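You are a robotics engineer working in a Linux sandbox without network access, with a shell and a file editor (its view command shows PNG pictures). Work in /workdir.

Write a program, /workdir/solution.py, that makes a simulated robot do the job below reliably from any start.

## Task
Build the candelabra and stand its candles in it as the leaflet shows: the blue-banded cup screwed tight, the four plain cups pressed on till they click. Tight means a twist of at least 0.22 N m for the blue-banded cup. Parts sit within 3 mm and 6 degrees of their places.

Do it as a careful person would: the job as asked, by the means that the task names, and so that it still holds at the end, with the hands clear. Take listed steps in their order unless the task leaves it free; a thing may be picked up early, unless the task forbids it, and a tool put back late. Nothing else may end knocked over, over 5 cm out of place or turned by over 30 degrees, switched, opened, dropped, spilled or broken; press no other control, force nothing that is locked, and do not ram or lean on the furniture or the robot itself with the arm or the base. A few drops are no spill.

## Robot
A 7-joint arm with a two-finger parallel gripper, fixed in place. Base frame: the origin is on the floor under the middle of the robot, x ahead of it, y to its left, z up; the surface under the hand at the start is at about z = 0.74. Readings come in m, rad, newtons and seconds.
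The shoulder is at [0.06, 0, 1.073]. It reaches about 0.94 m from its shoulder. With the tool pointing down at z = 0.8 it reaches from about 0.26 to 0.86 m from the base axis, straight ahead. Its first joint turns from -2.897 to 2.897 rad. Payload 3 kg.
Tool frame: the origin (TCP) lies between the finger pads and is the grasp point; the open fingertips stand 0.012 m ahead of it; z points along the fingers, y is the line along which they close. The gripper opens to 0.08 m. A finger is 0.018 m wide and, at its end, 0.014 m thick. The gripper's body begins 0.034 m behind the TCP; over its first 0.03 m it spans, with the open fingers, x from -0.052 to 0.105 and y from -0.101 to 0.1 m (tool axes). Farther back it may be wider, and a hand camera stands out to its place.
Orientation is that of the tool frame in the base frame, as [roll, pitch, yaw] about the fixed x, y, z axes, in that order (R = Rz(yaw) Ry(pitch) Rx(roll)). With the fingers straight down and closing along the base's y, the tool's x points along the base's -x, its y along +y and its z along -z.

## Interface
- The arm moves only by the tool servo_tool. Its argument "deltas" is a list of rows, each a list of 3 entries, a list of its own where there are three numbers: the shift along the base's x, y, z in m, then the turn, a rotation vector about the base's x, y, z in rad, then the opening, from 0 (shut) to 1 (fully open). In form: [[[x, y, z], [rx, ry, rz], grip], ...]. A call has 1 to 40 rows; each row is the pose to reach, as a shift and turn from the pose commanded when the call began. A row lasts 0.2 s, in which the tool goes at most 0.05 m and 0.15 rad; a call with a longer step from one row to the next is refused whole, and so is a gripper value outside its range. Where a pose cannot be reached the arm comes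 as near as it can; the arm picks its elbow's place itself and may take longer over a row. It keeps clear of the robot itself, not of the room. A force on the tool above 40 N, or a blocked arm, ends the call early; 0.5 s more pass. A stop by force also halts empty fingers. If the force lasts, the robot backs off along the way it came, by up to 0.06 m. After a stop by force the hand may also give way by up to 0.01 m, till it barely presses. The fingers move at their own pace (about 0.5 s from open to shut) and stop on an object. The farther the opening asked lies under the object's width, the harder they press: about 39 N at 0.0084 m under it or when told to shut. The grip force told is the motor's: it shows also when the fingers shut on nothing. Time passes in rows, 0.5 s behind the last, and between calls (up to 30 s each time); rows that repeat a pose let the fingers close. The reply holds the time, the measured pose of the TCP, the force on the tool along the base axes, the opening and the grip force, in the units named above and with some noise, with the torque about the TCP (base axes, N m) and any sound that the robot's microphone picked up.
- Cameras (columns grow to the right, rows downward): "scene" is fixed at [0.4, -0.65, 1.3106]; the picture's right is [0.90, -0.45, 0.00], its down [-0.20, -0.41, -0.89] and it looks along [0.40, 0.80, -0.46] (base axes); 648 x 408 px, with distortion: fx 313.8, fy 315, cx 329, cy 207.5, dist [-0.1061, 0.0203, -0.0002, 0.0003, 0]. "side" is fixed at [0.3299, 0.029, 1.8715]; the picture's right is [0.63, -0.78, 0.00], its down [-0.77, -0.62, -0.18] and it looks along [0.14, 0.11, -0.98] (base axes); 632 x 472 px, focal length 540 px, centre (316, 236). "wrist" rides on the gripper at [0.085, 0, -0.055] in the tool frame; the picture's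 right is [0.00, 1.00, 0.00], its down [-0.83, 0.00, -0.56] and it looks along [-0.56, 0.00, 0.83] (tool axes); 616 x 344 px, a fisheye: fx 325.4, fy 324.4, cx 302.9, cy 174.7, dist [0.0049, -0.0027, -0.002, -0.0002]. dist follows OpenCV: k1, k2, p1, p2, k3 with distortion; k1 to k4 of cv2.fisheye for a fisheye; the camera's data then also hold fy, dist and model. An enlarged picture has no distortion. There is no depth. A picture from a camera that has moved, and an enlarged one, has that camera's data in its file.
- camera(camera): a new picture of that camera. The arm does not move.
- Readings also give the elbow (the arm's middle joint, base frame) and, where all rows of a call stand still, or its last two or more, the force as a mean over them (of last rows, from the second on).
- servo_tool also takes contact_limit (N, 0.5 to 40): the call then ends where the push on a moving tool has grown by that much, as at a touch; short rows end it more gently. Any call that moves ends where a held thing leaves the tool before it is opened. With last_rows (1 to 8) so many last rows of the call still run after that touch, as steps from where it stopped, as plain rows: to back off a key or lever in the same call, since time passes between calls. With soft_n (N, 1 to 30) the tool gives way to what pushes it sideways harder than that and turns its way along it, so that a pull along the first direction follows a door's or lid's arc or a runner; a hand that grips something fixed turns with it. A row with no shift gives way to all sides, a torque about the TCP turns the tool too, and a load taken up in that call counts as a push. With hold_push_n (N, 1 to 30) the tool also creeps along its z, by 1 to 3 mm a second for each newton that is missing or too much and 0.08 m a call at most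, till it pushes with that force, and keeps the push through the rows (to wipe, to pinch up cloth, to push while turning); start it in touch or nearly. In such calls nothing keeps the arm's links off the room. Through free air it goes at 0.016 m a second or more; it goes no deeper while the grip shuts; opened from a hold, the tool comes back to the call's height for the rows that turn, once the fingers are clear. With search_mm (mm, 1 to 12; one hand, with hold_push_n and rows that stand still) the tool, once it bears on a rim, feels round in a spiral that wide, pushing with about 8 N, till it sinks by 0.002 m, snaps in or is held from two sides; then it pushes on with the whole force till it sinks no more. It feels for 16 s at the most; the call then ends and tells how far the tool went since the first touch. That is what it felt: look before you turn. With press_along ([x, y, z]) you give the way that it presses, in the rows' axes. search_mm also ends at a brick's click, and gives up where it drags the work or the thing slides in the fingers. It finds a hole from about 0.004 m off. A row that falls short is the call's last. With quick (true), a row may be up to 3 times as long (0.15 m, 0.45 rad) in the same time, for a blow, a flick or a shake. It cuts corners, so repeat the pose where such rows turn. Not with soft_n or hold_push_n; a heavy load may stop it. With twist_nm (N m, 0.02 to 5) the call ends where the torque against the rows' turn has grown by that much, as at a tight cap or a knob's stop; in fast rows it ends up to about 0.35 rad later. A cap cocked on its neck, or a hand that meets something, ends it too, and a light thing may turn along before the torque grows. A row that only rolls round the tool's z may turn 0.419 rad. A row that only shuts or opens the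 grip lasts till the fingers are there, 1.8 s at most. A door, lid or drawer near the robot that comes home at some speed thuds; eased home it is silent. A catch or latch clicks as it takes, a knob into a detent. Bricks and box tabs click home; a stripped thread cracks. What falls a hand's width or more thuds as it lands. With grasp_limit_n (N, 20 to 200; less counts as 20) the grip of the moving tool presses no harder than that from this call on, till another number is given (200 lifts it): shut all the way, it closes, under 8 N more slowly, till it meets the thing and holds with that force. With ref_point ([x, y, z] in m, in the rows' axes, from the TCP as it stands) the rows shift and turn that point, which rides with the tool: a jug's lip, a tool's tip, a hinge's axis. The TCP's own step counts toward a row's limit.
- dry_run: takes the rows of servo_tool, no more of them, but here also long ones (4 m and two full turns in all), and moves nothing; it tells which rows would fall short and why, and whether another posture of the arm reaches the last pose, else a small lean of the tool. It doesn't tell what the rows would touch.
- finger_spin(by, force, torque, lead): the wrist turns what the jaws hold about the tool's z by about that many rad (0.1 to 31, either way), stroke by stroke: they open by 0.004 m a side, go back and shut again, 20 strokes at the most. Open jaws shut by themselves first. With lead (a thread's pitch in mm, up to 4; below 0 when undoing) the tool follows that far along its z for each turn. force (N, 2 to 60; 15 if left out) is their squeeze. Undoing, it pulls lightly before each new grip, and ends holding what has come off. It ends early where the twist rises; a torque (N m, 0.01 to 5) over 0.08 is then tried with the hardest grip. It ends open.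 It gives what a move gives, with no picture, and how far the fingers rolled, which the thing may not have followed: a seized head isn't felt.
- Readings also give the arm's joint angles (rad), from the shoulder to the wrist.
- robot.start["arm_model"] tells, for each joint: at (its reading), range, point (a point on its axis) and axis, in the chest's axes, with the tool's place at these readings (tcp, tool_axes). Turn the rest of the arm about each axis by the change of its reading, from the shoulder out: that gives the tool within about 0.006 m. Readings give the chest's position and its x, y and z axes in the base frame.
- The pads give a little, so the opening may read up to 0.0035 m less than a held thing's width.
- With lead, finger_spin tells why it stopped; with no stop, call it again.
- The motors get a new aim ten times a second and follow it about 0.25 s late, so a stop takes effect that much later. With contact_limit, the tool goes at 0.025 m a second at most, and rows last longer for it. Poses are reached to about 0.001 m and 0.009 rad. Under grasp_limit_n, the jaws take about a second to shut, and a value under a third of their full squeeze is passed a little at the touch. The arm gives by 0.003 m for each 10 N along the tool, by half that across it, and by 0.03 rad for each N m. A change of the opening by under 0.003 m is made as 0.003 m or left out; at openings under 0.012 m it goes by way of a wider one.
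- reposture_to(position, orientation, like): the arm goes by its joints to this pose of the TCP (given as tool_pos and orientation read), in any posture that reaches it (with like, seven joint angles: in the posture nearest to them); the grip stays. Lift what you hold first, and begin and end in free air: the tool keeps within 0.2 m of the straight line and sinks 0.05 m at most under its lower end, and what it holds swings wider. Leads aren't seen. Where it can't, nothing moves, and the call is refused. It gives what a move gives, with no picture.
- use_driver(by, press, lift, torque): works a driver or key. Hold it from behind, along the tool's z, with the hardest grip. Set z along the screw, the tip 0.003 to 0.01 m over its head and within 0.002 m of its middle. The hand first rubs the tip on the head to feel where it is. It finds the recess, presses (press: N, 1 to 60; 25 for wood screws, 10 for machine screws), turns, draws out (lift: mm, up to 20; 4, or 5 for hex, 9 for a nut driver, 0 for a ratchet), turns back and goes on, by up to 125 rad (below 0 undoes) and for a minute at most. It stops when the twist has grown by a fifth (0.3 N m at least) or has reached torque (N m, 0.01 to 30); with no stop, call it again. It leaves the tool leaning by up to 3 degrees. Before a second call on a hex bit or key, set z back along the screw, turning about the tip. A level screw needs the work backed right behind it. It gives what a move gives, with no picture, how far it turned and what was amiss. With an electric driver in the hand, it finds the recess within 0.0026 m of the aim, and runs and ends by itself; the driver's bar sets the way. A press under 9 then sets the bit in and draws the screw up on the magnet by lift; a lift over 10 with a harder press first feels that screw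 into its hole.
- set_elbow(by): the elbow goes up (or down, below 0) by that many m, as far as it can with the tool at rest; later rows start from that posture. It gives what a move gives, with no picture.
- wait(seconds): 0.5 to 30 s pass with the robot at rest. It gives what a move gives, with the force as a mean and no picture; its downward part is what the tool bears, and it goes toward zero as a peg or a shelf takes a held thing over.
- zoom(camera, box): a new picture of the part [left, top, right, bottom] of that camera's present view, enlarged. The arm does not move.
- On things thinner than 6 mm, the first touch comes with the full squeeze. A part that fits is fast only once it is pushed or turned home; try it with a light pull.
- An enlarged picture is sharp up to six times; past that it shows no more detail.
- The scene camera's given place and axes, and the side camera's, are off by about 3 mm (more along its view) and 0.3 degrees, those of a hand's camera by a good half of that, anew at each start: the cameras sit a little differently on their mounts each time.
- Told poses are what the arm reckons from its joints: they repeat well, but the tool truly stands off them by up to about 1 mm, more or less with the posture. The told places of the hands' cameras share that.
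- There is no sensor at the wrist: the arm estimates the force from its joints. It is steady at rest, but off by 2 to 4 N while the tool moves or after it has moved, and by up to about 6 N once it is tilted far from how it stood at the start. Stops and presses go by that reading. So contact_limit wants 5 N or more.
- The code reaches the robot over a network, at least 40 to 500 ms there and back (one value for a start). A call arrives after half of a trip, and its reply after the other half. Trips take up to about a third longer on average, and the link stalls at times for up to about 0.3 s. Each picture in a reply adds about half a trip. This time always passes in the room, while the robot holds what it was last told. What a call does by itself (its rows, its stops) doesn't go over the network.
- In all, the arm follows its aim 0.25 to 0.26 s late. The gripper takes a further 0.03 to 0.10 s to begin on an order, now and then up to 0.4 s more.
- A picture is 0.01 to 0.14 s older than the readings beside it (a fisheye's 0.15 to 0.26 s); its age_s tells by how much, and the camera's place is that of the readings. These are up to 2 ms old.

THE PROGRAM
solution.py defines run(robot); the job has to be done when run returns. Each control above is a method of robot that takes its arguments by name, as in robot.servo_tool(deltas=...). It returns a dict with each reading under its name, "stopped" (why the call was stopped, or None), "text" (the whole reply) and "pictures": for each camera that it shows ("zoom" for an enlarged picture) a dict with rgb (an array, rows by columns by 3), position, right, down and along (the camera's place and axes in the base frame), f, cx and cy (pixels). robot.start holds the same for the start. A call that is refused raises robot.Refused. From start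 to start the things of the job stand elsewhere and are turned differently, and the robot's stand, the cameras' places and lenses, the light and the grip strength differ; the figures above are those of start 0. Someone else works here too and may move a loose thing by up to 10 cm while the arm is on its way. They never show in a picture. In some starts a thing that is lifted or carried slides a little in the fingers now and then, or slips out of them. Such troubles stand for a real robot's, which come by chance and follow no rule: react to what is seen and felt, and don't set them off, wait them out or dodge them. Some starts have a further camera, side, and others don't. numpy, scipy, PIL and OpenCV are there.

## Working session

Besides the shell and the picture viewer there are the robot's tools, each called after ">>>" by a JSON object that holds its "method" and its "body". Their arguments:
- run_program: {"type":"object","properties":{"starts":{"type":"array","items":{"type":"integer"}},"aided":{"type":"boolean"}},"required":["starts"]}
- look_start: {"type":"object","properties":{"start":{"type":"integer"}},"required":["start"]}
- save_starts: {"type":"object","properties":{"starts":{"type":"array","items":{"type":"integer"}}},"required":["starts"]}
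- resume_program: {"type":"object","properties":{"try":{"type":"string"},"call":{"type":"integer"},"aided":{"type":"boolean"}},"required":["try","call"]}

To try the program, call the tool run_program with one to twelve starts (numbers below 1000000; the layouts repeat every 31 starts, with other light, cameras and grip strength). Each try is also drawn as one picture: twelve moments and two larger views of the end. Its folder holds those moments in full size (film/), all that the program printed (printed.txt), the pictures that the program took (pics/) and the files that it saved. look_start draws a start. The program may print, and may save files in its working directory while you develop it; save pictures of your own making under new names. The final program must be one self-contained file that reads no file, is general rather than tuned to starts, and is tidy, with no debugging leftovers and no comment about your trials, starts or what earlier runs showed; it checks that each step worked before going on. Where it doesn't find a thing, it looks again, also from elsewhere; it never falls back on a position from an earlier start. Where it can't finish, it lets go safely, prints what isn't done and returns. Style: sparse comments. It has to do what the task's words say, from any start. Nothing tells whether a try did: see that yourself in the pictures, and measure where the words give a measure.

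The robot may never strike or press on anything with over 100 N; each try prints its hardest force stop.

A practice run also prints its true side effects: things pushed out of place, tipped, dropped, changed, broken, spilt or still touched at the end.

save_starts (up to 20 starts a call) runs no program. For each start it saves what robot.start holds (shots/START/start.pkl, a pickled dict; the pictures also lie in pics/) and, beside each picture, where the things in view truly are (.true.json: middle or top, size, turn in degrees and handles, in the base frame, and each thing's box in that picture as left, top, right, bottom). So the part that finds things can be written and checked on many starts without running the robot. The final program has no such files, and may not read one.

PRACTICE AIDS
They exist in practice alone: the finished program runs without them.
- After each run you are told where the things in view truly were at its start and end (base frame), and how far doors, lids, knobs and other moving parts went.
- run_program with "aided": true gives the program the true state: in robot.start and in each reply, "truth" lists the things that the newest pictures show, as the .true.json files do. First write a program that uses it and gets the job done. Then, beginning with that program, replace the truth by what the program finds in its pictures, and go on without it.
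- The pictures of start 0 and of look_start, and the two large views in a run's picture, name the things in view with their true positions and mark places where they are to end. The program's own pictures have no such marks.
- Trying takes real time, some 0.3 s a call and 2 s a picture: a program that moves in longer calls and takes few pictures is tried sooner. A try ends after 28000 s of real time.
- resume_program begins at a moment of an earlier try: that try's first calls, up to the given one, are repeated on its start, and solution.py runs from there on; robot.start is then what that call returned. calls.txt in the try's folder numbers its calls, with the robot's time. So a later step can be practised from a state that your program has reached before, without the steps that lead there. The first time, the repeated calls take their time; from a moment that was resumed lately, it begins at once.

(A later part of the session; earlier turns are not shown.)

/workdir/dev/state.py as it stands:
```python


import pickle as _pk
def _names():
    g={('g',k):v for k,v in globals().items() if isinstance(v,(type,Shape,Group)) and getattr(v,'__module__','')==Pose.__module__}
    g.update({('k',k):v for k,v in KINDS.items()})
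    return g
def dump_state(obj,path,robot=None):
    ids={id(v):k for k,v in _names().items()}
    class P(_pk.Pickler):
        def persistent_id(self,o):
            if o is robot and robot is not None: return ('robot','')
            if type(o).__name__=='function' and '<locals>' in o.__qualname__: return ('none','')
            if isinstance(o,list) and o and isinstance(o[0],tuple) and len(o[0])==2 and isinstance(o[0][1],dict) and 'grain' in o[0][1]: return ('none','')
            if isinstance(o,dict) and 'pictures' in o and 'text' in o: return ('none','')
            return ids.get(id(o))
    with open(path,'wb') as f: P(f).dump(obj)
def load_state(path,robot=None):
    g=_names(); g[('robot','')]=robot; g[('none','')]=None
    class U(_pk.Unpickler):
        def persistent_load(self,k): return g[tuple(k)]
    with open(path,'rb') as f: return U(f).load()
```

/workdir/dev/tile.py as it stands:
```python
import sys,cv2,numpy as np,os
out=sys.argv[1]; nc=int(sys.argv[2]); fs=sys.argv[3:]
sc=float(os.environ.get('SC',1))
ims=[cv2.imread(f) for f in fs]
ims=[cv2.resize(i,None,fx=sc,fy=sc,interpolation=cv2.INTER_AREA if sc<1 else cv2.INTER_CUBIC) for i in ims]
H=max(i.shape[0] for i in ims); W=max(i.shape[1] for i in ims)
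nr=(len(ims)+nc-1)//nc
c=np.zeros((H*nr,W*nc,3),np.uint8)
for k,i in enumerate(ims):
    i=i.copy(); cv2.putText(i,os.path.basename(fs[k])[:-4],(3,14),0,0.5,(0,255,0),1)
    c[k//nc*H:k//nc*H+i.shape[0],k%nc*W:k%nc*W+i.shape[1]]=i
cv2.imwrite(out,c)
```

```bash
cd /workdir && cat src/h_survey.py src/i_hand.py
```

```text
def looseness(part, rise=MM):
    """How a part at rest may differ from its pose."""
    if part.lying:
        return freedom(np.eye(3) * 5 * MM, unit([np.cross(UP, part.pose.axis), UP]) * 8 * DEG)
    turns = [UP * 8 * DEG] if part.kind.model is BRANCH else np.eye(3)[:2] * DEG
    return freedom(np.diag([5 * MM, 5 * MM, rise]), turns)


def has_colour(view, part, tone):
    """Whether what the view shows inside the part's outline is of its kind's colours."""
    u, v = view.project(part.surface)
    inside, mask = view.inside(u, v), np.zeros(view.rgb.shape[:2], bool)
    mask[v[inside].astype(int), u[inside].astype(int)] = True
    gap = 1.5 * MM / view.pixel(part.centre)
    tones = view.tones[~grown(~grown(mask, gap), 1.4 * gap)] - tone
    if not len(tones):
        return False
    brass, blue = (tones[:, 1] - 0.9 * tones[:, 0] > 0.2).mean(), (tones[:, 1] < -0.08).mean()
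    red, yellow, _ = np.median(tones, axis=0)
    return dict(brass=brass > (0.45 if part.kind.model is BRANCH else 0.8) and blue < 0.08,
                banded=brass > 0.2 and blue > 0.15,
                china=brass < 0.12 and blue > 0.04 and abs(red) < 0.08 and np.percentile(tones[:, 2], 90) > -0.4,
                blue=red < -0.09 and yellow < -0.15,
                cream=brass < 0.1 and 0.03 < yellow < 0.2 and red < 0.15)[part.kind.colour]


class Room:
    """What is on the table: loose parts, parts already built in, and a height map of all else."""
    SAFE = 0.42

    def __init__(self, arm, camera):
        self.arm, self.camera = arm, camera
        self.loose, self.built, self.strangers = [], [], []
        self.table = self.plan = self.fixed = self.wood = self.top = None
        self.sector = np.array([-63, 117]) * DEG
        self.surveys = 0

    def relief(self, *without, extra=()):
        return Relief(self, [part.surface for part in self.loose + self.built if part not in without] + list(extra))

    def hover(self, poses):
        """Goes, high over everything, to the first of the poses that is well in reach."""
        q, slack = self.arm.chain.solve(poses)
        for index in np.argsort(-np.minimum(slack, 0.2), kind="stable")[:3]:
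            if slack[index] > 0.03 and self.arm.reposture(poses[index], q[index]):
                return True
        return False

    def sweep(self, table):
        """Pictures straight down from two arcs round the robot."""
        views, shoulder = [], self.arm.chain.shoulder
        angles = np.arange(self.sector[0], self.sector[1] + DEG, 18 * DEG) + (0, 6, -6)[self.surveys % 3] * DEG
        for reach, facings, arc in ((0.45, (90, 0, -90), angles), (0.75, (165, 195, -110), angles[:0:-1] - 9 * DEG)):
            for angle in arc:
                point = at_height(shoulder + reach * level(angle), table)
                if self.hover([self.camera.aimed(point, 0.56, angle + facing * DEG) for facing in facings]):
                    views.append(self.camera.wide())
        return views

    def zoom_on(self, point, radius):
        """An enlarged slanting picture of a place, taken from high up."""
        outward = heading(point - self.arm.chain.shoulder)
        poses = [self.camera.aimed(point, (self.table + 0.52 - point[2]) / np.cos(slant * DEG),
                                   outward + facing * DEG, slant * DEG)
                 for slant in (28, 15) for facing in np.roll([20, 90, -50, 150, 190], -self.surveys)]
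        return self.camera.close(point, radius) if self.hover(poses) else None

    def guesses(self, kind, place, lean):
        """Poses that a part with its middle near place may have."""
        on_wood = int(self.plan.at(self.wood, place))
        if lean == 0:
            yaws = np.arange(0, 90, 3) if kind.model is BRANCH else [0]
            return [Pose(at_height(place, self.table + kind.perch[on_wood] * MM), turn(UP * a * DEG)) for a in yaws]
        return [resting(kind, place, self.table + 8 * MM * on_wood, lean * DEG, toward * DEG)
                for toward in range(0, 360, 15 if lean < 180 else 360)]

    def recognise(self, view, place, kinds):
        """The part of one of these kinds that the view shows at place, if any."""
        best, merit = None, 0.0
        for kind in kinds:
            for lean in kind.rests + (76, 100, 55, 115) * (kind.model in (CUP, BLUE_CUP)):
                if merit > 0.17 and lean not in kind.rests or merit > 0 and lean and kind.model in (BALL, CANDLE):
                    continue
                spread = 0.045 if kind.model is CANDLE and lean else 0.018
                for start in scan(view, kind.model, self.guesses(kind, place, lean), spread):
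                    match = refine([view], kind.model, start, looseness(Part(kind, start), 3 * MM))
                    if match.score - kind.least > merit and has_colour(view, Part(kind, match.pose), self.plan.tone):
                        best, merit = Part(kind, match.pose), match.score - kind.least
        if best:
            ray = best.centre - view.eye
            sunk = self.table - best.surface[:, 2].min()
            best.pose = best.pose.shifted(ray / ray[2] * max(sunk, 0))
        return best

    def identify(self, place, kinds):
        size = max(max(kind.model.radius, kind.model.height * 0.6) for kind in kinds)
        view = self.zoom_on(at_height(place, self.table + min(size * 0.6, 0.05)), size + 20 * MM)
        return view and self.recognise(view, place, kinds)

    def footprint(self, part, margin):
        mask = np.zeros(self.fixed.shape, bool)
        mask[self.plan.cells(part.surface)] = True
        return grown(ndimage.binary_fill_holes(mask), margin / Plan.CELL)

    def candidates(self, place, radius, brass):
        """The kinds of part that a patch of that size and colour can be."""
        ring = np.array([[level((a + 90 * k) * DEG) for k in range(4)] for a in range(0, 90, 2)])
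        share = self.plan.at(brass, place + ring * radius * 0.7).mean()
        if radius > 40 * MM:
            return [KINDS["foot"]] if share > 0.3 else []
        spokes = self.plan.at(grown(self.fixed > 10 * MM, 3), place + np.multiply.outer([0.035, 0.055, 0.075], ring))
        sizes = {"stem": (15, 40), "pan": (18, 40), "ball": (11, 26), "plain cup": (7, 26), "blue-banded cup": (9, 26),
                 "collar": (7, 26), "blue candle": (0, 18), "cream candle": (0, 18)}
        if spokes.mean((0, 2)).max() > 0.9:
            sizes = {"branch": (9, 40), **sizes}
        shares = dict(brass=(0.2, 1), banded=(0, 0.95))
        return [KINDS[name] for name, (low, high) in sizes.items() if low * MM <= radius <= high * MM
                and np.clip(share, *shares.get(KINDS[name].colour, (0, 0.4))) == share]

    def survey(self, thorough=False):
        """Looks over the whole table and takes stock."""
        guess = self.table or self.arm.robot.start["tool_pos"][2] - 0.295
        self.arm.fingers(Arm.OPEN)
        self.arm.rise_to(guess + self.SAFE)
        self.chart(self.sweep(guess), guess)
        self.take_stock(thorough)
        self.surveys += 1

    def chart(self, views, guess):
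        self.plan = plan = Plan(views, self.arm.chain.shoulder)
        self.table = self.table or plan.table_level(guess, views)
        self.fixed, self.wood = plan.heights(self.table), plan.boards(self.table + 8 * MM)
        self.top = plan.table_top(self.table)

    def take_stock(self, thorough):
        plan, earlier, self.loose = self.plan, self.loose, []
        brass = plan.share("brass", self.table + 16 * MM)
        things = (self.fixed > 10 * MM) | (brass > 0.7)
        broad = grown(~grown(~things, 11), 16) & ~grown(~grown(brass < 0.3, 2), 3)
        things &= (~broad | (brass > 0.7)) & grown(self.top, 5) & (plan.distances(self.arm.chain.shoulder) < 0.97)
        for part in self.built[:1]:
            things &= ~self.footprint(part, 7 * MM)
        while True:
            depth = ndimage.distance_transform_edt(things) * Plan.CELL
            depth *= (depth > 7 * MM) | (self.fixed > 70 * MM)
            if not depth.any():
                break
            cell = np.unravel_index((cv2.blur(depth, (3, 3)) * (depth > 0)).argmax(), depth.shape)
            place, radius = plan.place(cell), depth[cell]
            kinds = self.candidates(place, radius, brass)
            part = next((p for p in earlier if apart(p.centre, place) < 9 * MM and p not in self.loose), None)
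            if not part and kinds and (thorough or all(apart(place, other) > 0.01 for other in self.strangers)):
                part = self.identify(place, kinds)
            things &= ~grown(plan.spot(cell), radius / Plan.CELL + (0 if part else 2))
            if part and all(apart(part.centre, other.centre) > 12 * MM for other in self.loose + self.built):
                self.loose.append(part)
                things &= ~self.footprint(part, 7 * MM)
            else:
                self.strangers.append(place)
        self.leave_only_fixtures()

    def leave_only_fixtures(self):
        """Takes the known parts out of the height map, and puts in the wooden holders and their pegs."""
        board = self.wood & grown(~grown(~self.wood, 18), 28)
        brass = np.max([self.plan.share("brass", self.table + h * MM) for h in (12, 16, 20)], axis=0)
        pegs = board & (brass > 0.25)
        for part in self.loose + self.built:
            self.fixed[self.footprint(part, 8 * MM)] = 0
            pegs &= ~self.footprint(part, 4 * MM)
            if part.kind.model is PAN and self.plan.at(board, part.centre):
                pegs |= self.plan.spot(self.plan.cells(part.centre))
        pale = self.wood | grown(~grown(self.fixed < 0.12, 5), 25)
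        empty = (self.plan.votes("plain", self.table + 8 * MM) > 1)
        self.fixed *= large_patches((self.fixed > 0) & (pale | ~empty), 8)
        self.fixed = np.maximum(self.fixed, np.select([grown(pegs, 1), board, self.wood], [26 * MM, 8 * MM, 25 * MM]))

    def clearings(self, part, count=5):
        """The freest places of the table within easy reach, away from the candelabra."""
        reach = self.plan.distances(self.arm.chain.shoulder)
        free = self.top & (self.fixed == 0) & (self.plan.distances(self.built[0].centre) > 0.125)
        for other in self.loose:
            if other is not part:
                free &= ~self.footprint(other, 0)
        room = ndimage.distance_transform_edt(free) * Plan.CELL * (reach > 0.3) * (reach < 0.75)
        places = []
        while len(places) < count and room.max() > 30 * MM:
            places.append(self.plan.place(np.unravel_index(room.argmax(), room.shape)))
            room *= self.plan.distances(places[-1]) > 0.06
        return places


class Grip(NamedTuple):
    """The hand's pose and opening round a part, and the part's pose in the tool's frame once it is held."""
    pose: Pose = None
    opening: float = 0.0
    hold: Pose = None
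    cost: float = np.inf


def girth(kind, hold):
    return kind.model.height if abs(hold.axis[1]) > 0.7 else kind.span * MM


def jaws(kind, hold):
    return girth(kind, hold) + (24 if kind.model is BRANCH else 10) * MM


def grips(part, tilts):
    """The ways to take a part with these tilts of the hand. A lying part may also be taken askew or by its ends."""
    kind, toward = part.kind, heading(-part.pose.axis)
    if part.lying:
        ways = [(toward, tilt, 0, kind.grip * MM) for tilt in tilts if tilt]
        for side in (0, np.pi) if 0 in tilts else ():
            ways += [(toward + side, 0, skew * DEG, kind.grip * MM) for skew in (0, 15, -15, 30, -30)]
            if kind.model in (CUP, BLUE_CUP) and abs(part.pose.axis[2]) < 0.3:
                ways.append((toward + side + np.pi / 2, 0, 0, kind.model.height / 2))
    elif kind.model is BRANCH:
        ways = [(heading(part.pose.R[:, 0]) + a * DEG, 0, 0, kind.grip * MM) for a in range(45, 360, 90)]
    else:
        ways = [(a * DEG, tilt, 0, kind.grip * MM) for tilt in tilts for a in range(0, 360, 15)]
    found = []
    for facing, tilt, skew, height in ways:
        R, point = tool_axes(facing, tilt * DEG), part.pose.along(height)
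        for higher in (0, 3, 6):
            pose = Pose(point + UP * higher * MM - R[:, 2] * Hand.PAD, R)
            hold = pose.inverse() @ part.pose
            cost = 1.5 * higher + 20 * abs(skew) + abs(tilt - tilts[0]) / 3 + 8 * abs(hold.axis[1])
            opening = min(Arm.OPEN, jaws(kind, hold) + 22 * MM * abs(skew))
            found.append(Grip(pose.turned(UP * skew, point), opening, hold, cost))
    return found


def squared(hold):
    """The same hold of a round part, rolled so that its x axis is on the side the fingers point to."""
    x = unit(np.cross(hold.axis, np.cross([1e-3, 0, 1], hold.axis)))
    return Pose(hold.p, np.c_[x, np.cross(hold.axis, x), hold.axis])


def remembered(outlook):
    """Works an outlook out only once for holds that are much alike."""
    known = {}

    def recall(hold):
        key = tuple(np.round(hold.axis, 1))
        if key not in known:
            known[key] = outlook(hold)
        return known[key]

    return recall


class Hand:
    """Looks at parts, takes them, carries them and puts them down."""
    PAD = 3 * MM
    HOVER = 55 * MM
    TURNING = (30, 20, 10)

    def __init__(self, arm, camera, room):
        self.arm, self.camera, self.room = arm, camera, room
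        self.part = self.hold = None
        self.failed = []

    def travel(self, goal):
        """Goes up, across at the lowest height that is clear, and down to goal."""
        relief, points, routes = self.room.relief(), hand_points(round(self.arm.width / MM))[::3], []
        if self.part:
            points = np.vstack([points, self.hold.point(self.part.kind.model.surface[::7])])
        base = max(self.arm.pose.p[2], goal.p[2])
        for z in np.arange(base, max(base + 0.01, self.room.table + 0.5), 0.04):
            path, q = self.arm.route(goal, z)
            routes.append((relief.crowding(path, q, points), path))
            if not routes[-1][0]:
                break
        self.arm.move(*min(routes, key=lambda route: route[0])[1], goal)

    def risks(self, relief, poses, opening, rise=HOVER):
        """Costs of poses, with those set back that went wrong before or lie far from the present one."""
        risk = relief.risks(poses, opening, rise)
        for i, pose in enumerate(poses):
            risk[i] += 0.6 * np.arccos(np.clip((np.trace(pose.R.T @ self.arm.pose.R) - 1) / 2, -1, 1))
            risk[i] += 9 * sum(np.linalg.norm(pose.p - bad.p) < 12 * MM and np.trace(pose.R.T @ bad.R) > 2.85
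                               for bad in self.failed)
        return risk

    def sight(self, part, spread, free, turns=(0,), on_pin=False):
        """Finds a part anew near where it is thought to be: beside it or, on a pin, above it."""
        model = part.kind.model
        view = self.camera.close(part.centre, np.hypot(model.radius, model.height / 2) + spread)
        poses = [part.pose.turned(UP * a * DEG, part.centre) for a in turns]
        ways = [UP, view.camera.R[:, 0] / 2] if on_pin else np.eye(3)[:2]
        match = locate([view], model, poses, free, spread, ways)
        return match.pose if match.score > part.kind.least else None

    def face(self, part, distance, slant, other_than=()):
        """Brings the camera to where it has a free view of a part."""
        relief, point = self.room.relief(), part.centre
        poses = [self.camera.aimed(point, distance + farther, a * DEG, (slant - less) * DEG)
                 for farther, less in ((0, 0), (0.05, 14), (0.15, 14)) for a in range(0, 360, 20)]
        risk = self.risks(relief, poses, self.arm.width, 0) + np.repeat([0, 6, 12], 18)
        for i, pose in enumerate(poses):
            ray = unit(pose.point(self.camera.mount.p) - point)
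            risk[i] += 15 * relief.within(point + np.outer(np.arange(0.06, 0.2, 0.004), ray))[2].any()
            risk[i] += 12 * any(pose.R[:, 1] @ seen.R[:, 1] > 0.5 for seen in other_than)
        if risk.min() > 5 * Relief.BLOCKED:
            raise Trouble(f"the {part.kind.name} cannot be looked at")
        self.travel(poses[risk.argmin()])
        return poses[risk.argmin()]

    def best_grip(self, part, tilts, outlook=None, relief=None):
        """The grip that costs least, together with the outlook of what it is taken for."""
        options = grips(part, tilts)
        risk = self.risks(relief or self.room.relief(part), [g.pose for g in options], [g.opening for g in options])
        best = Grip()
        for i in np.argsort(risk + [grip.cost for grip in options]):
            cost = risk[i] + options[i].cost
            if risk[i] < Relief.BLOCKED and cost < best.cost:
                cost += outlook(options[i].hold) if outlook else 0
                best = min(best, options[i]._replace(cost=cost), key=lambda grip: grip.cost)
        return best

    def grasp(self, part, tilts, outlook=None):
        """Shuts the fingers on a part, after a last look from just above it."""
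        arm, kind = self.arm, part.kind
        for looks in range(4):
            grip = self.best_grip(part, tilts, outlook)
            if grip.pose is None:
                raise Trouble(f"the {kind.name} cannot be gripped")
            above = grip.pose.shifted(UP * self.HOVER)
            if looks and np.linalg.norm(above.p - arm.pose.p) < 15 * MM and np.trace(above.R.T @ arm.pose.R) > 2.85:
                break
            self.failed.append(grip.pose)
            self.travel(above)
            self.failed.pop()
            pose = self.sight(part, 12 * MM, looseness(part), (0, -7, 7) if part.lying or kind.model is BRANCH else (0,))
            if pose is None:
                self.room.loose.remove(part)
                raise Trouble(f"the {kind.name} is no longer where it was")
            part.pose = pose
        else:
            raise Trouble(f"no grip on the {kind.name} could be settled on")
        self.failed.append(grip.pose)
        arm.opening = grip.opening
        arm.move(above, above)
        if arm.feel(grip.pose, 8, 0.025):
            arm.rise(self.HOVER)
            raise Trouble(f"the fingers met something beside the {kind.name}")
        arm.fingers(0)
        if not -7 * MM < arm.width - girth(kind, grip.hold) < 3 * MM:
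            arm.fingers(grip.opening)
            arm.rise(self.HOVER)
            raise Trouble(f"the fingers missed the {kind.name}")
        self.room.loose.remove(part)
        self.part, self.hold = part, grip.hold
        self.failed.pop()

    def take(self, part, tilts, outlook):
        self.grasp(part, tilts, outlook)
        self.arm.rise(self.HOVER, 0.06)

    def review(self):
        """Sees how the held part sits in the fingers."""
        arm, kind = self.arm, self.part.kind
        model = BARE_CANDLE if kind.model is CANDLE else kind.model
        if arm.width < kind.span * MM / 2:
            raise Dropped(f"the {kind.name} slipped out of the fingers")
        size = np.hypot(model.radius, model.height / 2)
        view = self.camera.close(arm.pose.point(self.hold.along(model.height / 2)), min(size, 0.06) + 8 * MM)
        pose, pads, (x, y, z) = arm.pose @ self.hold, arm.pose.along(self.PAD), arm.pose.R.T
        free = freedom([x * MM, y * MM / 2, z * 2 * MM], [x * DEG, y * 4 * DEG, z * 2 * DEG],
                       pose.along(model.height / 2) - pads)
        starts = [pose.turned(y * a * DEG, pads) for a in (0, -3, 3, -6, 6, -10, 10, -15, 15, -22, 22)]
        matches = [refine([view], model, start, free) for start in [pose] + scan(view, model, starts, 8 * MM, [z, y / 8])]
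        match = max(matches[1:], key=lambda m: m.score, default=matches[0])
        match = match if match.score > matches[0].score + 0.03 else matches[0]
        if match.score < 0.8 * kind.least:
            raise Trouble(f"the {kind.name} does not show in the fingers as it should")
        self.hold = arm.pose.inverse() @ match.pose

    def aligned(self, hand, goal):
        """The pose next to hand that puts the held part's bottom and axis onto goal's."""
        part = hand @ self.hold
        swing = Rotation.align_vectors([goal.axis], [part.axis])[0].as_rotvec()
        return hand.turned(swing, part.p).shifted(goal.p - part.p)

    def release(self, rise=HOVER):
        """Opens the fingers and leaves the part where it is."""
        part, part.pose = self.part, self.arm.pose @ self.hold
        self.part = None
        self.arm.fingers(jaws(part.kind, self.hold))
        self.arm.rise(rise)
        return part

    def best_rest(self, part, hold, lean, tilts, extra=()):
        """Where to put a part down with that lean, so that it can be taken with these tilts of the hand."""
        relief, opening, best = self.room.relief(part, extra=extra), jaws(part.kind, hold), (np.inf, None, None)
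        for rank, place in enumerate(self.room.clearings(part)):
            if 1.5 * rank > best[0]:
                break
            rests = [resting(part.kind, place, self.room.table, lean * DEG, a * DEG) for a in range(0, 360, 20)]
            if 25 < lean < 155:
                after = [grips(Part(part.kind, rest), tilts[:1])[1] for rest in rests]
                later = relief.risks([grip.pose for grip in after], after[0].opening)
            else:
                later = np.full(len(rests), self.best_grip(Part(part.kind, rests[0]), tilts, None, relief).cost)
            for drop in (0, 3, 6, 12, 21):
                poses = [rest.shifted(UP * drop * MM) @ squared(hold).inverse() for rest in rests]
                risk = self.risks(relief, poses, opening)
                cost = np.where((risk < Relief.BLOCKED) & (later < Relief.BLOCKED), risk + later, np.inf)
                cost += 1.5 * rank + 2 * drop
                if cost.min() < best[0]:
                    best = cost.min(), poses[cost.argmin()], rests[cost.argmin()].shifted(UP * drop * MM)
                if best[0] < 2 * drop + 20:
                    break
        return best

    def put_down(self, lean, tilts, extra=(), look=True):
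        _, pose, rest = self.best_rest(self.part, self.hold, lean, tilts, extra)
        if pose is None:
            raise Trouble(f"there is no free place for the {self.part.kind.name}")
        self.travel(pose.shifted(UP * self.HOVER))
        if look:
            self.review()
        pose = self.aligned(pose, rest)
        lowest = pose.point(hand_points(round(jaws(self.part.kind, self.hold) / MM)))[:, 2].min()
        pose = pose.shifted(UP * max(-0.5 * MM, self.room.table + 1.5 * MM - lowest))
        self.arm.move(pose.shifted(UP * 10 * MM), speed=0.08)
        self.arm.feel(pose, 7, 0.01)
        part = self.release()
        part.pose = resting(part.kind, part.centre, self.room.table, lean * DEG, heading(part.pose.axis))
        self.room.loose.append(part)
```

```bash
cd /workdir && cat src/j_job.py dev/dbg.py build.sh
```

```text
class Slot(NamedTuple):
    """A place in the candelabra, on the rod or on an arm. Heights are over the table, in mm:
    of the seated part, of the pin that it goes onto or into, and the lowest that the rod leaves the hand."""
    name: str
    height: float
    arm: int = None
    pin: Shape = ROD
    pin_height: float = 0
    lowest: float = 0

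    @property
    def kind(self):
        return KINDS[self.name]

    @property
    def depth(self):
        """From where the part meets the pin down to its seat."""
        return self.pin.height + (self.pin_height - self.height) * MM

    def __str__(self):
        return f"{self.name} " + ("in the middle" if self.arm is None else f"on arm {self.arm + 1}")


LEAFLET = [Slot("stem", 28, lowest=101), Slot("collar", 98), Slot("branch", 112, lowest=158), Slot("ball", 142),
           Slot("pan", 174), Slot("blue-banded cup", 178.2),
           *(Slot("pan", 132, arm, SEAT, 112) for arm in range(4)),
           *(Slot("plain cup", 136.3, arm, PEG, 112) for arm in range(4)),
           *(Slot("blue candle", 154.3, arm, CUP, 136.3) for arm in range(4)),
           Slot("cream candle", 196.2, None, BLUE_CUP, 178.2)]
ANY_TILT = (0, 12, -12, 22, -22, -39)


class Job:
    def __init__(self, robot):
        self.arm = Arm(robot)
        self.camera = Camera(self.arm)
        self.room = Room(self.arm, self.camera)
        self.hand = Hand(self.arm, self.camera, self.room)
        self.foot, self.staged, self.placed, self.done = None, None, {}, []

    def build(self):
        self.persist(self.get_ready)
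        self.persist(self.make_room)
        for slot in LEAFLET:
            self.persist(self.fit, slot)
            self.done.append(slot)

    def persist(self, step, *arguments):
        for attempt in range(1):
            try:
                if attempt:
                    self.recover(attempt)
                return step(*arguments, attempt)
            except (Trouble, self.arm.robot.Refused) as why:
                print(f"{step.__name__} {' '.join(map(str, arguments))}: {why}")
        raise Trouble("too many attempts")

    def recover(self, attempt):
        self.let_go()
        if self.foot:
            self.room.survey(thorough=attempt > 1)

    def let_go(self):
        """Puts down whatever is still held."""
        part = self.hand.part
        if part and self.arm.note(self.arm.robot.wait(seconds=0.5))["width"] > part.kind.span * MM / 2:
            part.pose = self.arm.pose @ self.hand.hold
            self.hand.put_down(part.rest, ANY_TILT, look=False)
        self.hand.part = None

    def get_ready(self, attempt):
        """Checks the camera, surveys the table and measures the foot."""
        arm, room = self.arm, self.room
        arm.fingers(Arm.OPEN)
        arm.rise_to(arm.robot.start["tool_pos"][2] + 0.12)
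        if not self.camera.calibrate() and attempt < 2:
            arm.move(arm.pose.turned(UP * 0.6, arm.pose.p))
            raise Trouble("the fingers did not show clearly")
        room.survey(thorough=attempt > 0)
        foot = next((part for part in room.loose if part.kind.model is STAND), None)
        if not foot:
            raise Trouble("the foot was not found")
        seen, views = [], []
        for _ in range(2):
            seen.append(self.hand.face(foot, 0.3, 35, seen))
            views.append(self.camera.close(foot.centre, 0.11))
        match = locate(views, STAND, [foot.pose], freedom(np.eye(3) * 5 * MM), 10 * MM)
        if match.score < foot.kind.least:
            raise Trouble("the foot is no longer where it was")
        room.loose.remove(foot)
        for part in room.loose:
            part.pose = part.pose.shifted(UP * (match.pose.p[2] - room.table))
        self.foot, foot.pose, room.table, room.built = foot, match.pose, match.pose.p[2], [foot]

    def make_room(self, attempt):
        """Moves the parts away that the arms will overhang."""
        room, hand = self.room, self.hand
        rings = np.array([level(a * DEG) * r for a in range(360) for r in np.arange(0, 0.118, 0.002)])
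        crown = [at_height(self.foot.centre, room.table + 0.175) + rings]
        for part in [p for p in room.loose if p.kind.name not in ("stem", "collar", "branch")]:
            if apart(part.centre, self.foot.centre) < 0.22:
                if hand.best_grip(part, ANY_TILT, None, room.relief(part, extra=crown)).cost > 30:
                    self.shift(part, ANY_TILT, part.rest, ANY_TILT, crown)

    def shift(self, part, tilts, lean, later, extra=(), limit=np.inf):
        """Takes a part to a clearing and leaves it there with that lean. Tells whether there was a way."""
        outlook = remembered(lambda hold: self.hand.best_rest(part, hold, lean, later, extra)[0])
        if self.hand.best_grip(part, tilts, outlook).cost >= limit:
            return False
        self.hand.take(part, tilts, outlook)
        self.hand.put_down(lean, later, extra)
        return True

    def bring_on(self, part):
        """One move toward having a part upright and free to take. Tells whether there was one."""
        if part.upright:
            return self.shift(part, ANY_TILT, 0, part.kind.tilts)
        if not part.lying:
            return self.shift(part, Hand.TURNING, 90, Hand.TURNING)
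        if part is not self.staged:
            if self.shift(part, Hand.TURNING, 0, part.kind.tilts, limit=20):
                return True
            if self.shift(part, ANY_TILT, part.rest, Hand.TURNING):
                self.staged = part
                return True
        self.staged = None
        return self.shift(part, Hand.TURNING, 0, part.kind.tilts)

    def unblock(self, part):
        """Moves a neighbour that keeps the fingers from a part."""
        for other in sorted(self.room.loose, key=lambda p: apart(p.centre, part.centre))[1:4]:
            if self.hand.best_grip(part, ANY_TILT, None, self.room.relief(part, other)).pose is not None:
                if self.shift(other, ANY_TILT, other.rest, ANY_TILT):
                    return True
        return False

    def fetch(self, slot):
        kind, hand = slot.kind, self.hand
        for _ in range(6):
            parts = [part for part in self.room.loose if part.kind is kind]
            if not parts:
                raise Trouble(f"no {kind.name} was found")
            outlook = remembered(lambda hold: self.placing(slot, hold)[0])
            costs = [hand.best_grip(part, kind.tilts, outlook).cost if part.upright else np.inf for part in parts]
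            if min(costs) < np.inf:
                return hand.take(parts[np.argmin(costs)], kind.tilts, outlook)
            parts.sort(key=lambda part: hand.best_grip(part, Hand.TURNING).cost)
            if not any(map(self.bring_on, parts)) and not any(map(self.unblock, parts)):
                break
        raise Trouble(f"the {kind.name} cannot be gripped")

    def seat(self, slot):
        place = self.foot.pose.p if slot.arm is None else self.placed[LEAFLET[2]].pose.point(ARM_ENDS[slot.arm] * MM)
        return Pose(at_height(place, self.room.table + slot.height * MM))

    def placing(self, slot, hold):
        """The cost and the hand's pose of the best way to bring a part so held to its seat."""
        seat = self.seat(slot)
        outward = heading(seat.p - self.arm.chain.shoulder)
        turns = range(45, 360, 90) if slot.name == "branch" else range(0, 360, 15)
        poses = [seat.turned(UP * (outward + a * DEG), seat.p) @ hold.inverse() for a in turns]
        short = max(0, self.room.table + slot.lowest * MM - poses[0].p[2])
        relief = self.room.relief(*([self.foot] if slot.arm is None else []))
        risk = self.hand.risks(relief, [pose.shifted(UP * short) for pose in poses], jaws(slot.kind, hold),
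                               slot.depth + 0.045 - short)
        return risk.min() if risk.min() < Relief.BLOCKED else np.inf, poses[risk.argmin()]

    def find_seat(self, slot, pose):
        """Looks at the held part and at the pin from above it. Gives the seat as seen."""
        hand, seat = self.hand, self.seat(slot)
        pin = Part(Kind("pin", slot.pin, "", 0.4), seat.shifted(UP * (slot.pin_height - slot.height) * MM))
        tip, held = pin.pose.along(slot.pin.height), hand.hold.point(slot.kind.model.surface[::5])
        for aside in np.arange(0, 0.07, 0.015):
            above = pose.shifted(UP * (slot.depth + 0.04) + level(heading(-pose.R[:, 0])) * aside)
            eye = above.point(self.camera.mount.p)
            if np.linalg.norm(np.cross(above.point(held) - eye, unit(tip - eye)), axis=1).min() > 15 * MM:
                break
        hand.travel(above)
        hand.review()
        view = self.camera.close(tip - UP * 8 * MM, 20 * MM + slot.pin.radius)
        match = locate([view], slot.pin, [pin.pose], freedom(np.diag([2, 2, 0.3]) * MM), 4 * MM)
        if match.score < pin.kind.least:
            raise Trouble(f"the place for the {slot.name} is not where it was")
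        return Pose(at_height(match.pose.p, seat.p[2]))

    def above_seat(self, slot):
        return self.arm.pose.point(self.hand.hold.p)[2] - self.seat(slot).p[2]

    def lower(self, slot):
        """Lets the held part down its pin. Tells whether it got as far as it should."""
        arm = self.arm
        end = max(-1.5 * MM, self.above_seat(slot) + self.room.table + slot.lowest * MM - arm.pose.p[2])
        for height, speed in ((slot.depth - 6 * MM, 0.008), (end + 6 * MM, 0.022), (end, 0.008)):
            way = self.above_seat(slot) - max(height, end)
            if way > MM and arm.feel(arm.pose.shifted(-UP * way), 7, speed):
                break
        return self.above_seat(slot) < end + {"blue-banded cup": 12.5, "plain cup": 8.5}.get(slot.name, 5) * MM

    def insert(self, slot):
        arm, hand = self.arm, self.hand
        for ahead, aside in ((0, 0), (0, 0), (1.4, 0), (-1.4, 0), (0, 1.4), (0, -1.4)):
            cost, pose = self.placing(slot, hand.hold)
            if cost == np.inf:
                raise Trouble(f"the hand cannot get to the {slot}")
            nudge = (level(heading(-pose.R[:, 0])) * ahead + pose.R[:, 1] * aside) * MM
            seat = self.find_seat(slot, pose)
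            pose = hand.aligned(pose, seat.shifted(nudge))
            arm.move(pose.shifted(UP * (slot.depth + 0.025)), pose.shifted(UP * (slot.depth + 6 * MM)), speed=0.06)
            if self.lower(slot):
                return
            arm.rise(slot.depth + 0.03 - self.above_seat(slot), 0.04)
        raise Trouble(f"the {slot.name} does not go on")

    def screw(self):
        """Turns the held cup down until it has twice in a row taken the full twist."""
        arm, tight = self.arm, 0
        for _ in range(7):
            reply = arm.note(arm.robot.finger_spin(by=25, force=20, torque=0.34, lead=1.25))
            tight = tight + 1 if "rose to the torque" in reply["text"] else 0
            if tight == 2:
                return
        raise Trouble("the cup does not come tight")

    def press(self, slot, clicks):
        """Pushes the held cup down until it clicks."""
        for force in (15, 22, 30):
            if self.arm.clicks == clicks:
                self.arm.run([self.arm.pose] * 12, hold_push_n=force, press_along=(-UP).tolist())
        if self.arm.clicks == clicks:
            raise Trouble("the cup does not click")

    def inspect(self, slot, part):
        """Looks at a part on its pin, if need be from several sides. Tells whether it is there."""
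        seen, branch = [], part.kind.model is BRANCH
        free = freedom(np.diag([1, 1, 3]) * MM, [(2 * DEG, 0, 0), (0, 2 * DEG, 0), UP * branch * 8 * DEG])
        for _ in range(3):
            seen.append(self.hand.face(part, 0.27 if branch else 0.19, 45, seen))
            pose = self.hand.sight(part, 8 * MM, free, range(-45, 45, 3) if branch else (0,), True)
            if pose is not None and apart(pose.p, self.seat(slot).p) < 4 * MM:
                part.pose = pose
                return True
        return False

    def seated(self, slot, part):
        return abs(part.pose.p[2] - self.seat(slot).p[2]) < 2.5 * MM and part.pose.lean < 5 * DEG

    def fit(self, slot, attempt):
        """Brings one part into its place, makes it fast there, and checks it."""
        room, hand, clicks = self.room, self.hand, self.arm.clicks
        self.fetch(slot)
        self.insert(slot)
        if slot.name == "blue-banded cup":
            self.screw()
        elif slot.name == "plain cup":
            self.press(slot, clicks)
        part = hand.release()
        part.pose = Pose(self.seat(slot).p, turn(UP * heading(part.pose.R[:, 0])))
        room.built.append(part)
        self.placed[slot] = part
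        if not (self.inspect(slot, part) and self.seated(slot, part)):
            raise Trouble("it does not sit right")
        if slot.name == "blue-banded cup":
            self.inspect(LEAFLET[2], self.placed[LEAFLET[2]])


def run(robot):
    job = Job(robot)
    job.build()


exec(open('/workdir/dev/state.py').read())
import os,time,traceback
_run=run
def run(robot):
    global refine
    np.set_printoptions(precision=1,suppress=True,linewidth=200)
    LOG=open('log.txt','w'); S=dict(n=0,t=0,k=0,truth=[]); os.makedirs('fits',exist_ok=True)
    def log(*a): print('[%d t%.0f]'%(S['n'],S['t']),*a,file=LOG,flush=True)
    class Proxy:
        start=robot.start; Refused=robot.Refused
        def __getattr__(s,name):
            def call(**k):
                S['n']+=1
                try: r=getattr(robot,name)(**k)
                except robot.Refused as e: log('REFUSED',name,str(e)[:200]); raise
                S['t']=r.get('time',S['t']); S['truth']=r.get('truth') or S['truth']
                odd=[l for l in r['text'].split('\n') if not l.startswith(('time','tool_pos','orient','contact_f','torque','width','grip_f','joint a','elbow','chest','mean f','truth')) and l.strip()]
                if name not in('camera','zoom') and (r['stopped'] or odd or 'hold_push_n' in k): log('  <%s>'%name,' | '.join(odd)[:260],'F',np.array(r['contact_force']),'z%.1f w%.1f'%(r['tool_pos'][2]*1e3-740,r['width']*1e3))
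                return r
            return call
    proxy=Proxy()
    def P(p): return '(%.1f %.1f %.1f) lean %.1f@%.0f'%(*(p.p*1e3-[0,0,740]),p.lean/DEG,heading(p.axis)/DEG)
    def H(p): return '(%.1f %.1f %.1f) f%.0f t%.0f'%(*(p.p*1e3-[0,0,740]),heading(-p.R[:,0])/DEG,np.arcsin(-p.R[2,0])/DEG)
    def snap(tag,view,model,pose,score):
        k=400/max(view.rgb.shape[:2]); im=cv2.resize(np.clip(view.rgb,0,255).astype('u1'),None,fx=k,fy=k,interpolation=cv2.INTER_AREA)
        for a,b in zip(*view.project(view.outline(model,pose,1.2*MM)[0])): cv2.circle(im,(int((a+.5)*k),int((b+.5)*k)),0,(255,0,0),-1)
        cv2.putText(im,'%d %s %.2f'%(S['n'],tag,score),(3,16),0,.55,(0,0,0),3); cv2.putText(im,'%d %s %.2f'%(S['n'],tag,score),(3,16),0,.55,(0,255,0),1)
        cv2.imwrite('fits/%04d_%s.jpg'%(S['n'],tag),im[...,::-1])
    fits=[]; r0=refine
    def refine(views,model,pose,*a):
        m=r0(views,model,pose,*a); fits.append((m.score,views[0],model,m.pose)); del fits[:-12]; return m
    def wrap_(cls,name,before=None,after=None,fit=False):
        f=getattr(cls,name)
        def g(self,*a,**k):
            pre=before(self,*a) if before else None
            if fit: fits.clear()
            try: r=f(self,*a,**k)
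            except Exception as e:
                if fit and fits: b=max(fits,key=lambda x:x[0]); snap(name+'FAIL',*b[1:],b[0]); log(name,'failed; best %.2f'%b[0])
                raise
            b=None
            if fit and fits:
                b=max([x for x in fits if x[1] is fits[-1][1]],key=lambda x:x[0]); snap(name,*b[1:],b[0])
            if after: after(self,r,pre,b and b[0],*a)
            return r
        g.__name__=name; setattr(cls,name,g)
    wrap_(Hand,'sight',lambda s,part,*a:part.pose,lambda s,r,pre,sc,part,*a:log('sight',part.kind.name,'%.2f'%(sc or 0),r and P(r),r and (r.p-pre.p)*1e3),True)
    wrap_(Hand,'review',lambda s:s.hold,lambda s,r,pre,sc:log('review %.2f'%sc,'d',(s.hold.p-pre.p)*1e3,'turn',np.cross(pre.axis,s.hold.axis)/DEG,'w%.1f'%(s.arm.width*1e3)),True)
    wrap_(Job,'find_seat',None,lambda s,r,pre,sc,slot,*a:log('seat %.2f'%sc,P(r),(r.p-s.seat(slot).p)*1e3),True)
    wrap_(Hand,'grasp',None,lambda s,r,pre,sc,part,*a:log('GRASP',part.kind.name,H(s.arm.pose),'w%.1f'%(s.arm.width*1e3),'q',s.arm.q))
    wrap_(Hand,'release',lambda s,*a:log('RELEASE',H(s.arm.pose),'part',P(s.arm.pose@s.hold),'w%.1f'%(s.arm.width*1e3),'q',s.arm.q))
    wrap_(Job,'lower',lambda s,slot:log('lower from',P(s.arm.pose@s.hand.hold)),lambda s,r,pre,sc,slot:log('lowered',r,'%.1f'%(s.above_seat(slot)*1e3),P(s.arm.pose@s.hand.hold),'F',np.array(s.arm.reply['contact_force'])))
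    def surveyed(s,*a):
        from collections import Counter
        log('SURVEY table %.4f'%s.table,dict(Counter(p.kind.name for p in s.loose)),'cpu %.0f'%time.process_time())
        for p in s.loose:
            if 'cup' in p.kind.name: log('   ',p.kind.name,P(p.pose))
        im=cv2.applyColorMap((np.sqrt(np.clip(s.fixed,0,.32)/.32)*255).astype('u1'),cv2.COLORMAP_TURBO); im[(s.fixed==0)&s.top]=110
        for p in s.loose+s.built: im[s.plan.cells(p.surface)]=255
        cv2.imwrite('fits/%04d_map.png'%S['n'],im[100:500,120:520][::-1])
    wrap_(Room,'survey',None,surveyed)
    def check(s,r,pre,sc,step,*a):
        log('== done',step.__name__,*a,'table %.4f'%s.room.table); dump_state(s,'state_%04d.pkl'%S['n'],proxy)
    wrap_(Job,'persist',None,check)
    def recover(s,*a): log('RECOVER',a)
    wrap_(Job,'recover',recover)
    import builtins
    def pr(*a): log('PRINT',*a); builtins.print('[%d]'%S['n'],*a)
    globals()['print_']=pr
    try:
        how=open('/workdir/dev/resume.txt').read().split()
        if how:
            job=load_state(how[0],proxy); S['n']=int(how[0][-8:-4]); job.arm.note(proxy.wait(seconds=.5)); job.arm.opening=job.arm.width
            if len(how)>1: exec(open(how[1]).read(),dict(globals(),**locals()))
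            else: resume(job)
        else: _run(proxy)
    except Exception as e:
        log(traceback.format_exc()); builtins.print('STOP',S['n'],repr(e),traceback.format_exc().split('\n')[-5:-2])
def resume(job):
    n=len(job.placed)
    if not n: job.persist(job.make_room)
    for slot in LEAFLET[n:]: job.persist(job.fit,slot); job.done.append(slot)
#!/bin/sh
# ./build.sh = final; ./build.sh d [state [script]] = with debug hooks
cd /workdir
if [ -n "$1" ]; then cat src/*.py | sed 's/\bprint(/print_(/' > solution.py; cat dev/dbg.py >> solution.py; echo $2 $3 > dev/resume.txt; else cat src/*.py > solution.py; fi
python -m py_compile solution.py
```

```bash
cd /workdir && ls runs/026_start2/fits runs/026_start2/film && tail -12 runs/026_start2/calls.txt | cut -c1-600 && python dev/tile.py /tmp/a.png 4 runs/026_start2/fits/02*.jpg
```

```text
runs/026_start2/film:
00_0s.png
01_22s.png
02_39s.png
03_65s.png
04_88s.png
05_114s.png
06_145s.png
07_196s.png
08_237s.png
09_301s.png
10_357s.png
11_428s.png

runs/026_start2/fits:
0159_map.png
0165_sight.jpg
0171_review.jpg
0177_sight.jpg
0183_review.jpg
0184_find_seat.jpg
0192_sight.jpg
0194_sight.jpg
0200_review.jpg
0201_find_seat.jpg
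0209_sight.jpg
0211_sight.jpg
0217_review.jpg
0218_find_seat.jpg
0226_sight.jpg
0228_sight.jpg
221 405.8 s servo_tool
222 407.8 s servo_tool
223 409.3 s servo_tool
224 411.1 s servo_tool
225 413.9 s servo_tool
226 414.1 s zoom
227 419.7 s servo_tool
228 419.9 s zoom
229 421.9 s servo_tool
230 425.4 s servo_tool
231 426.8 s servo_tool
232 428.3 s servo_tool
```

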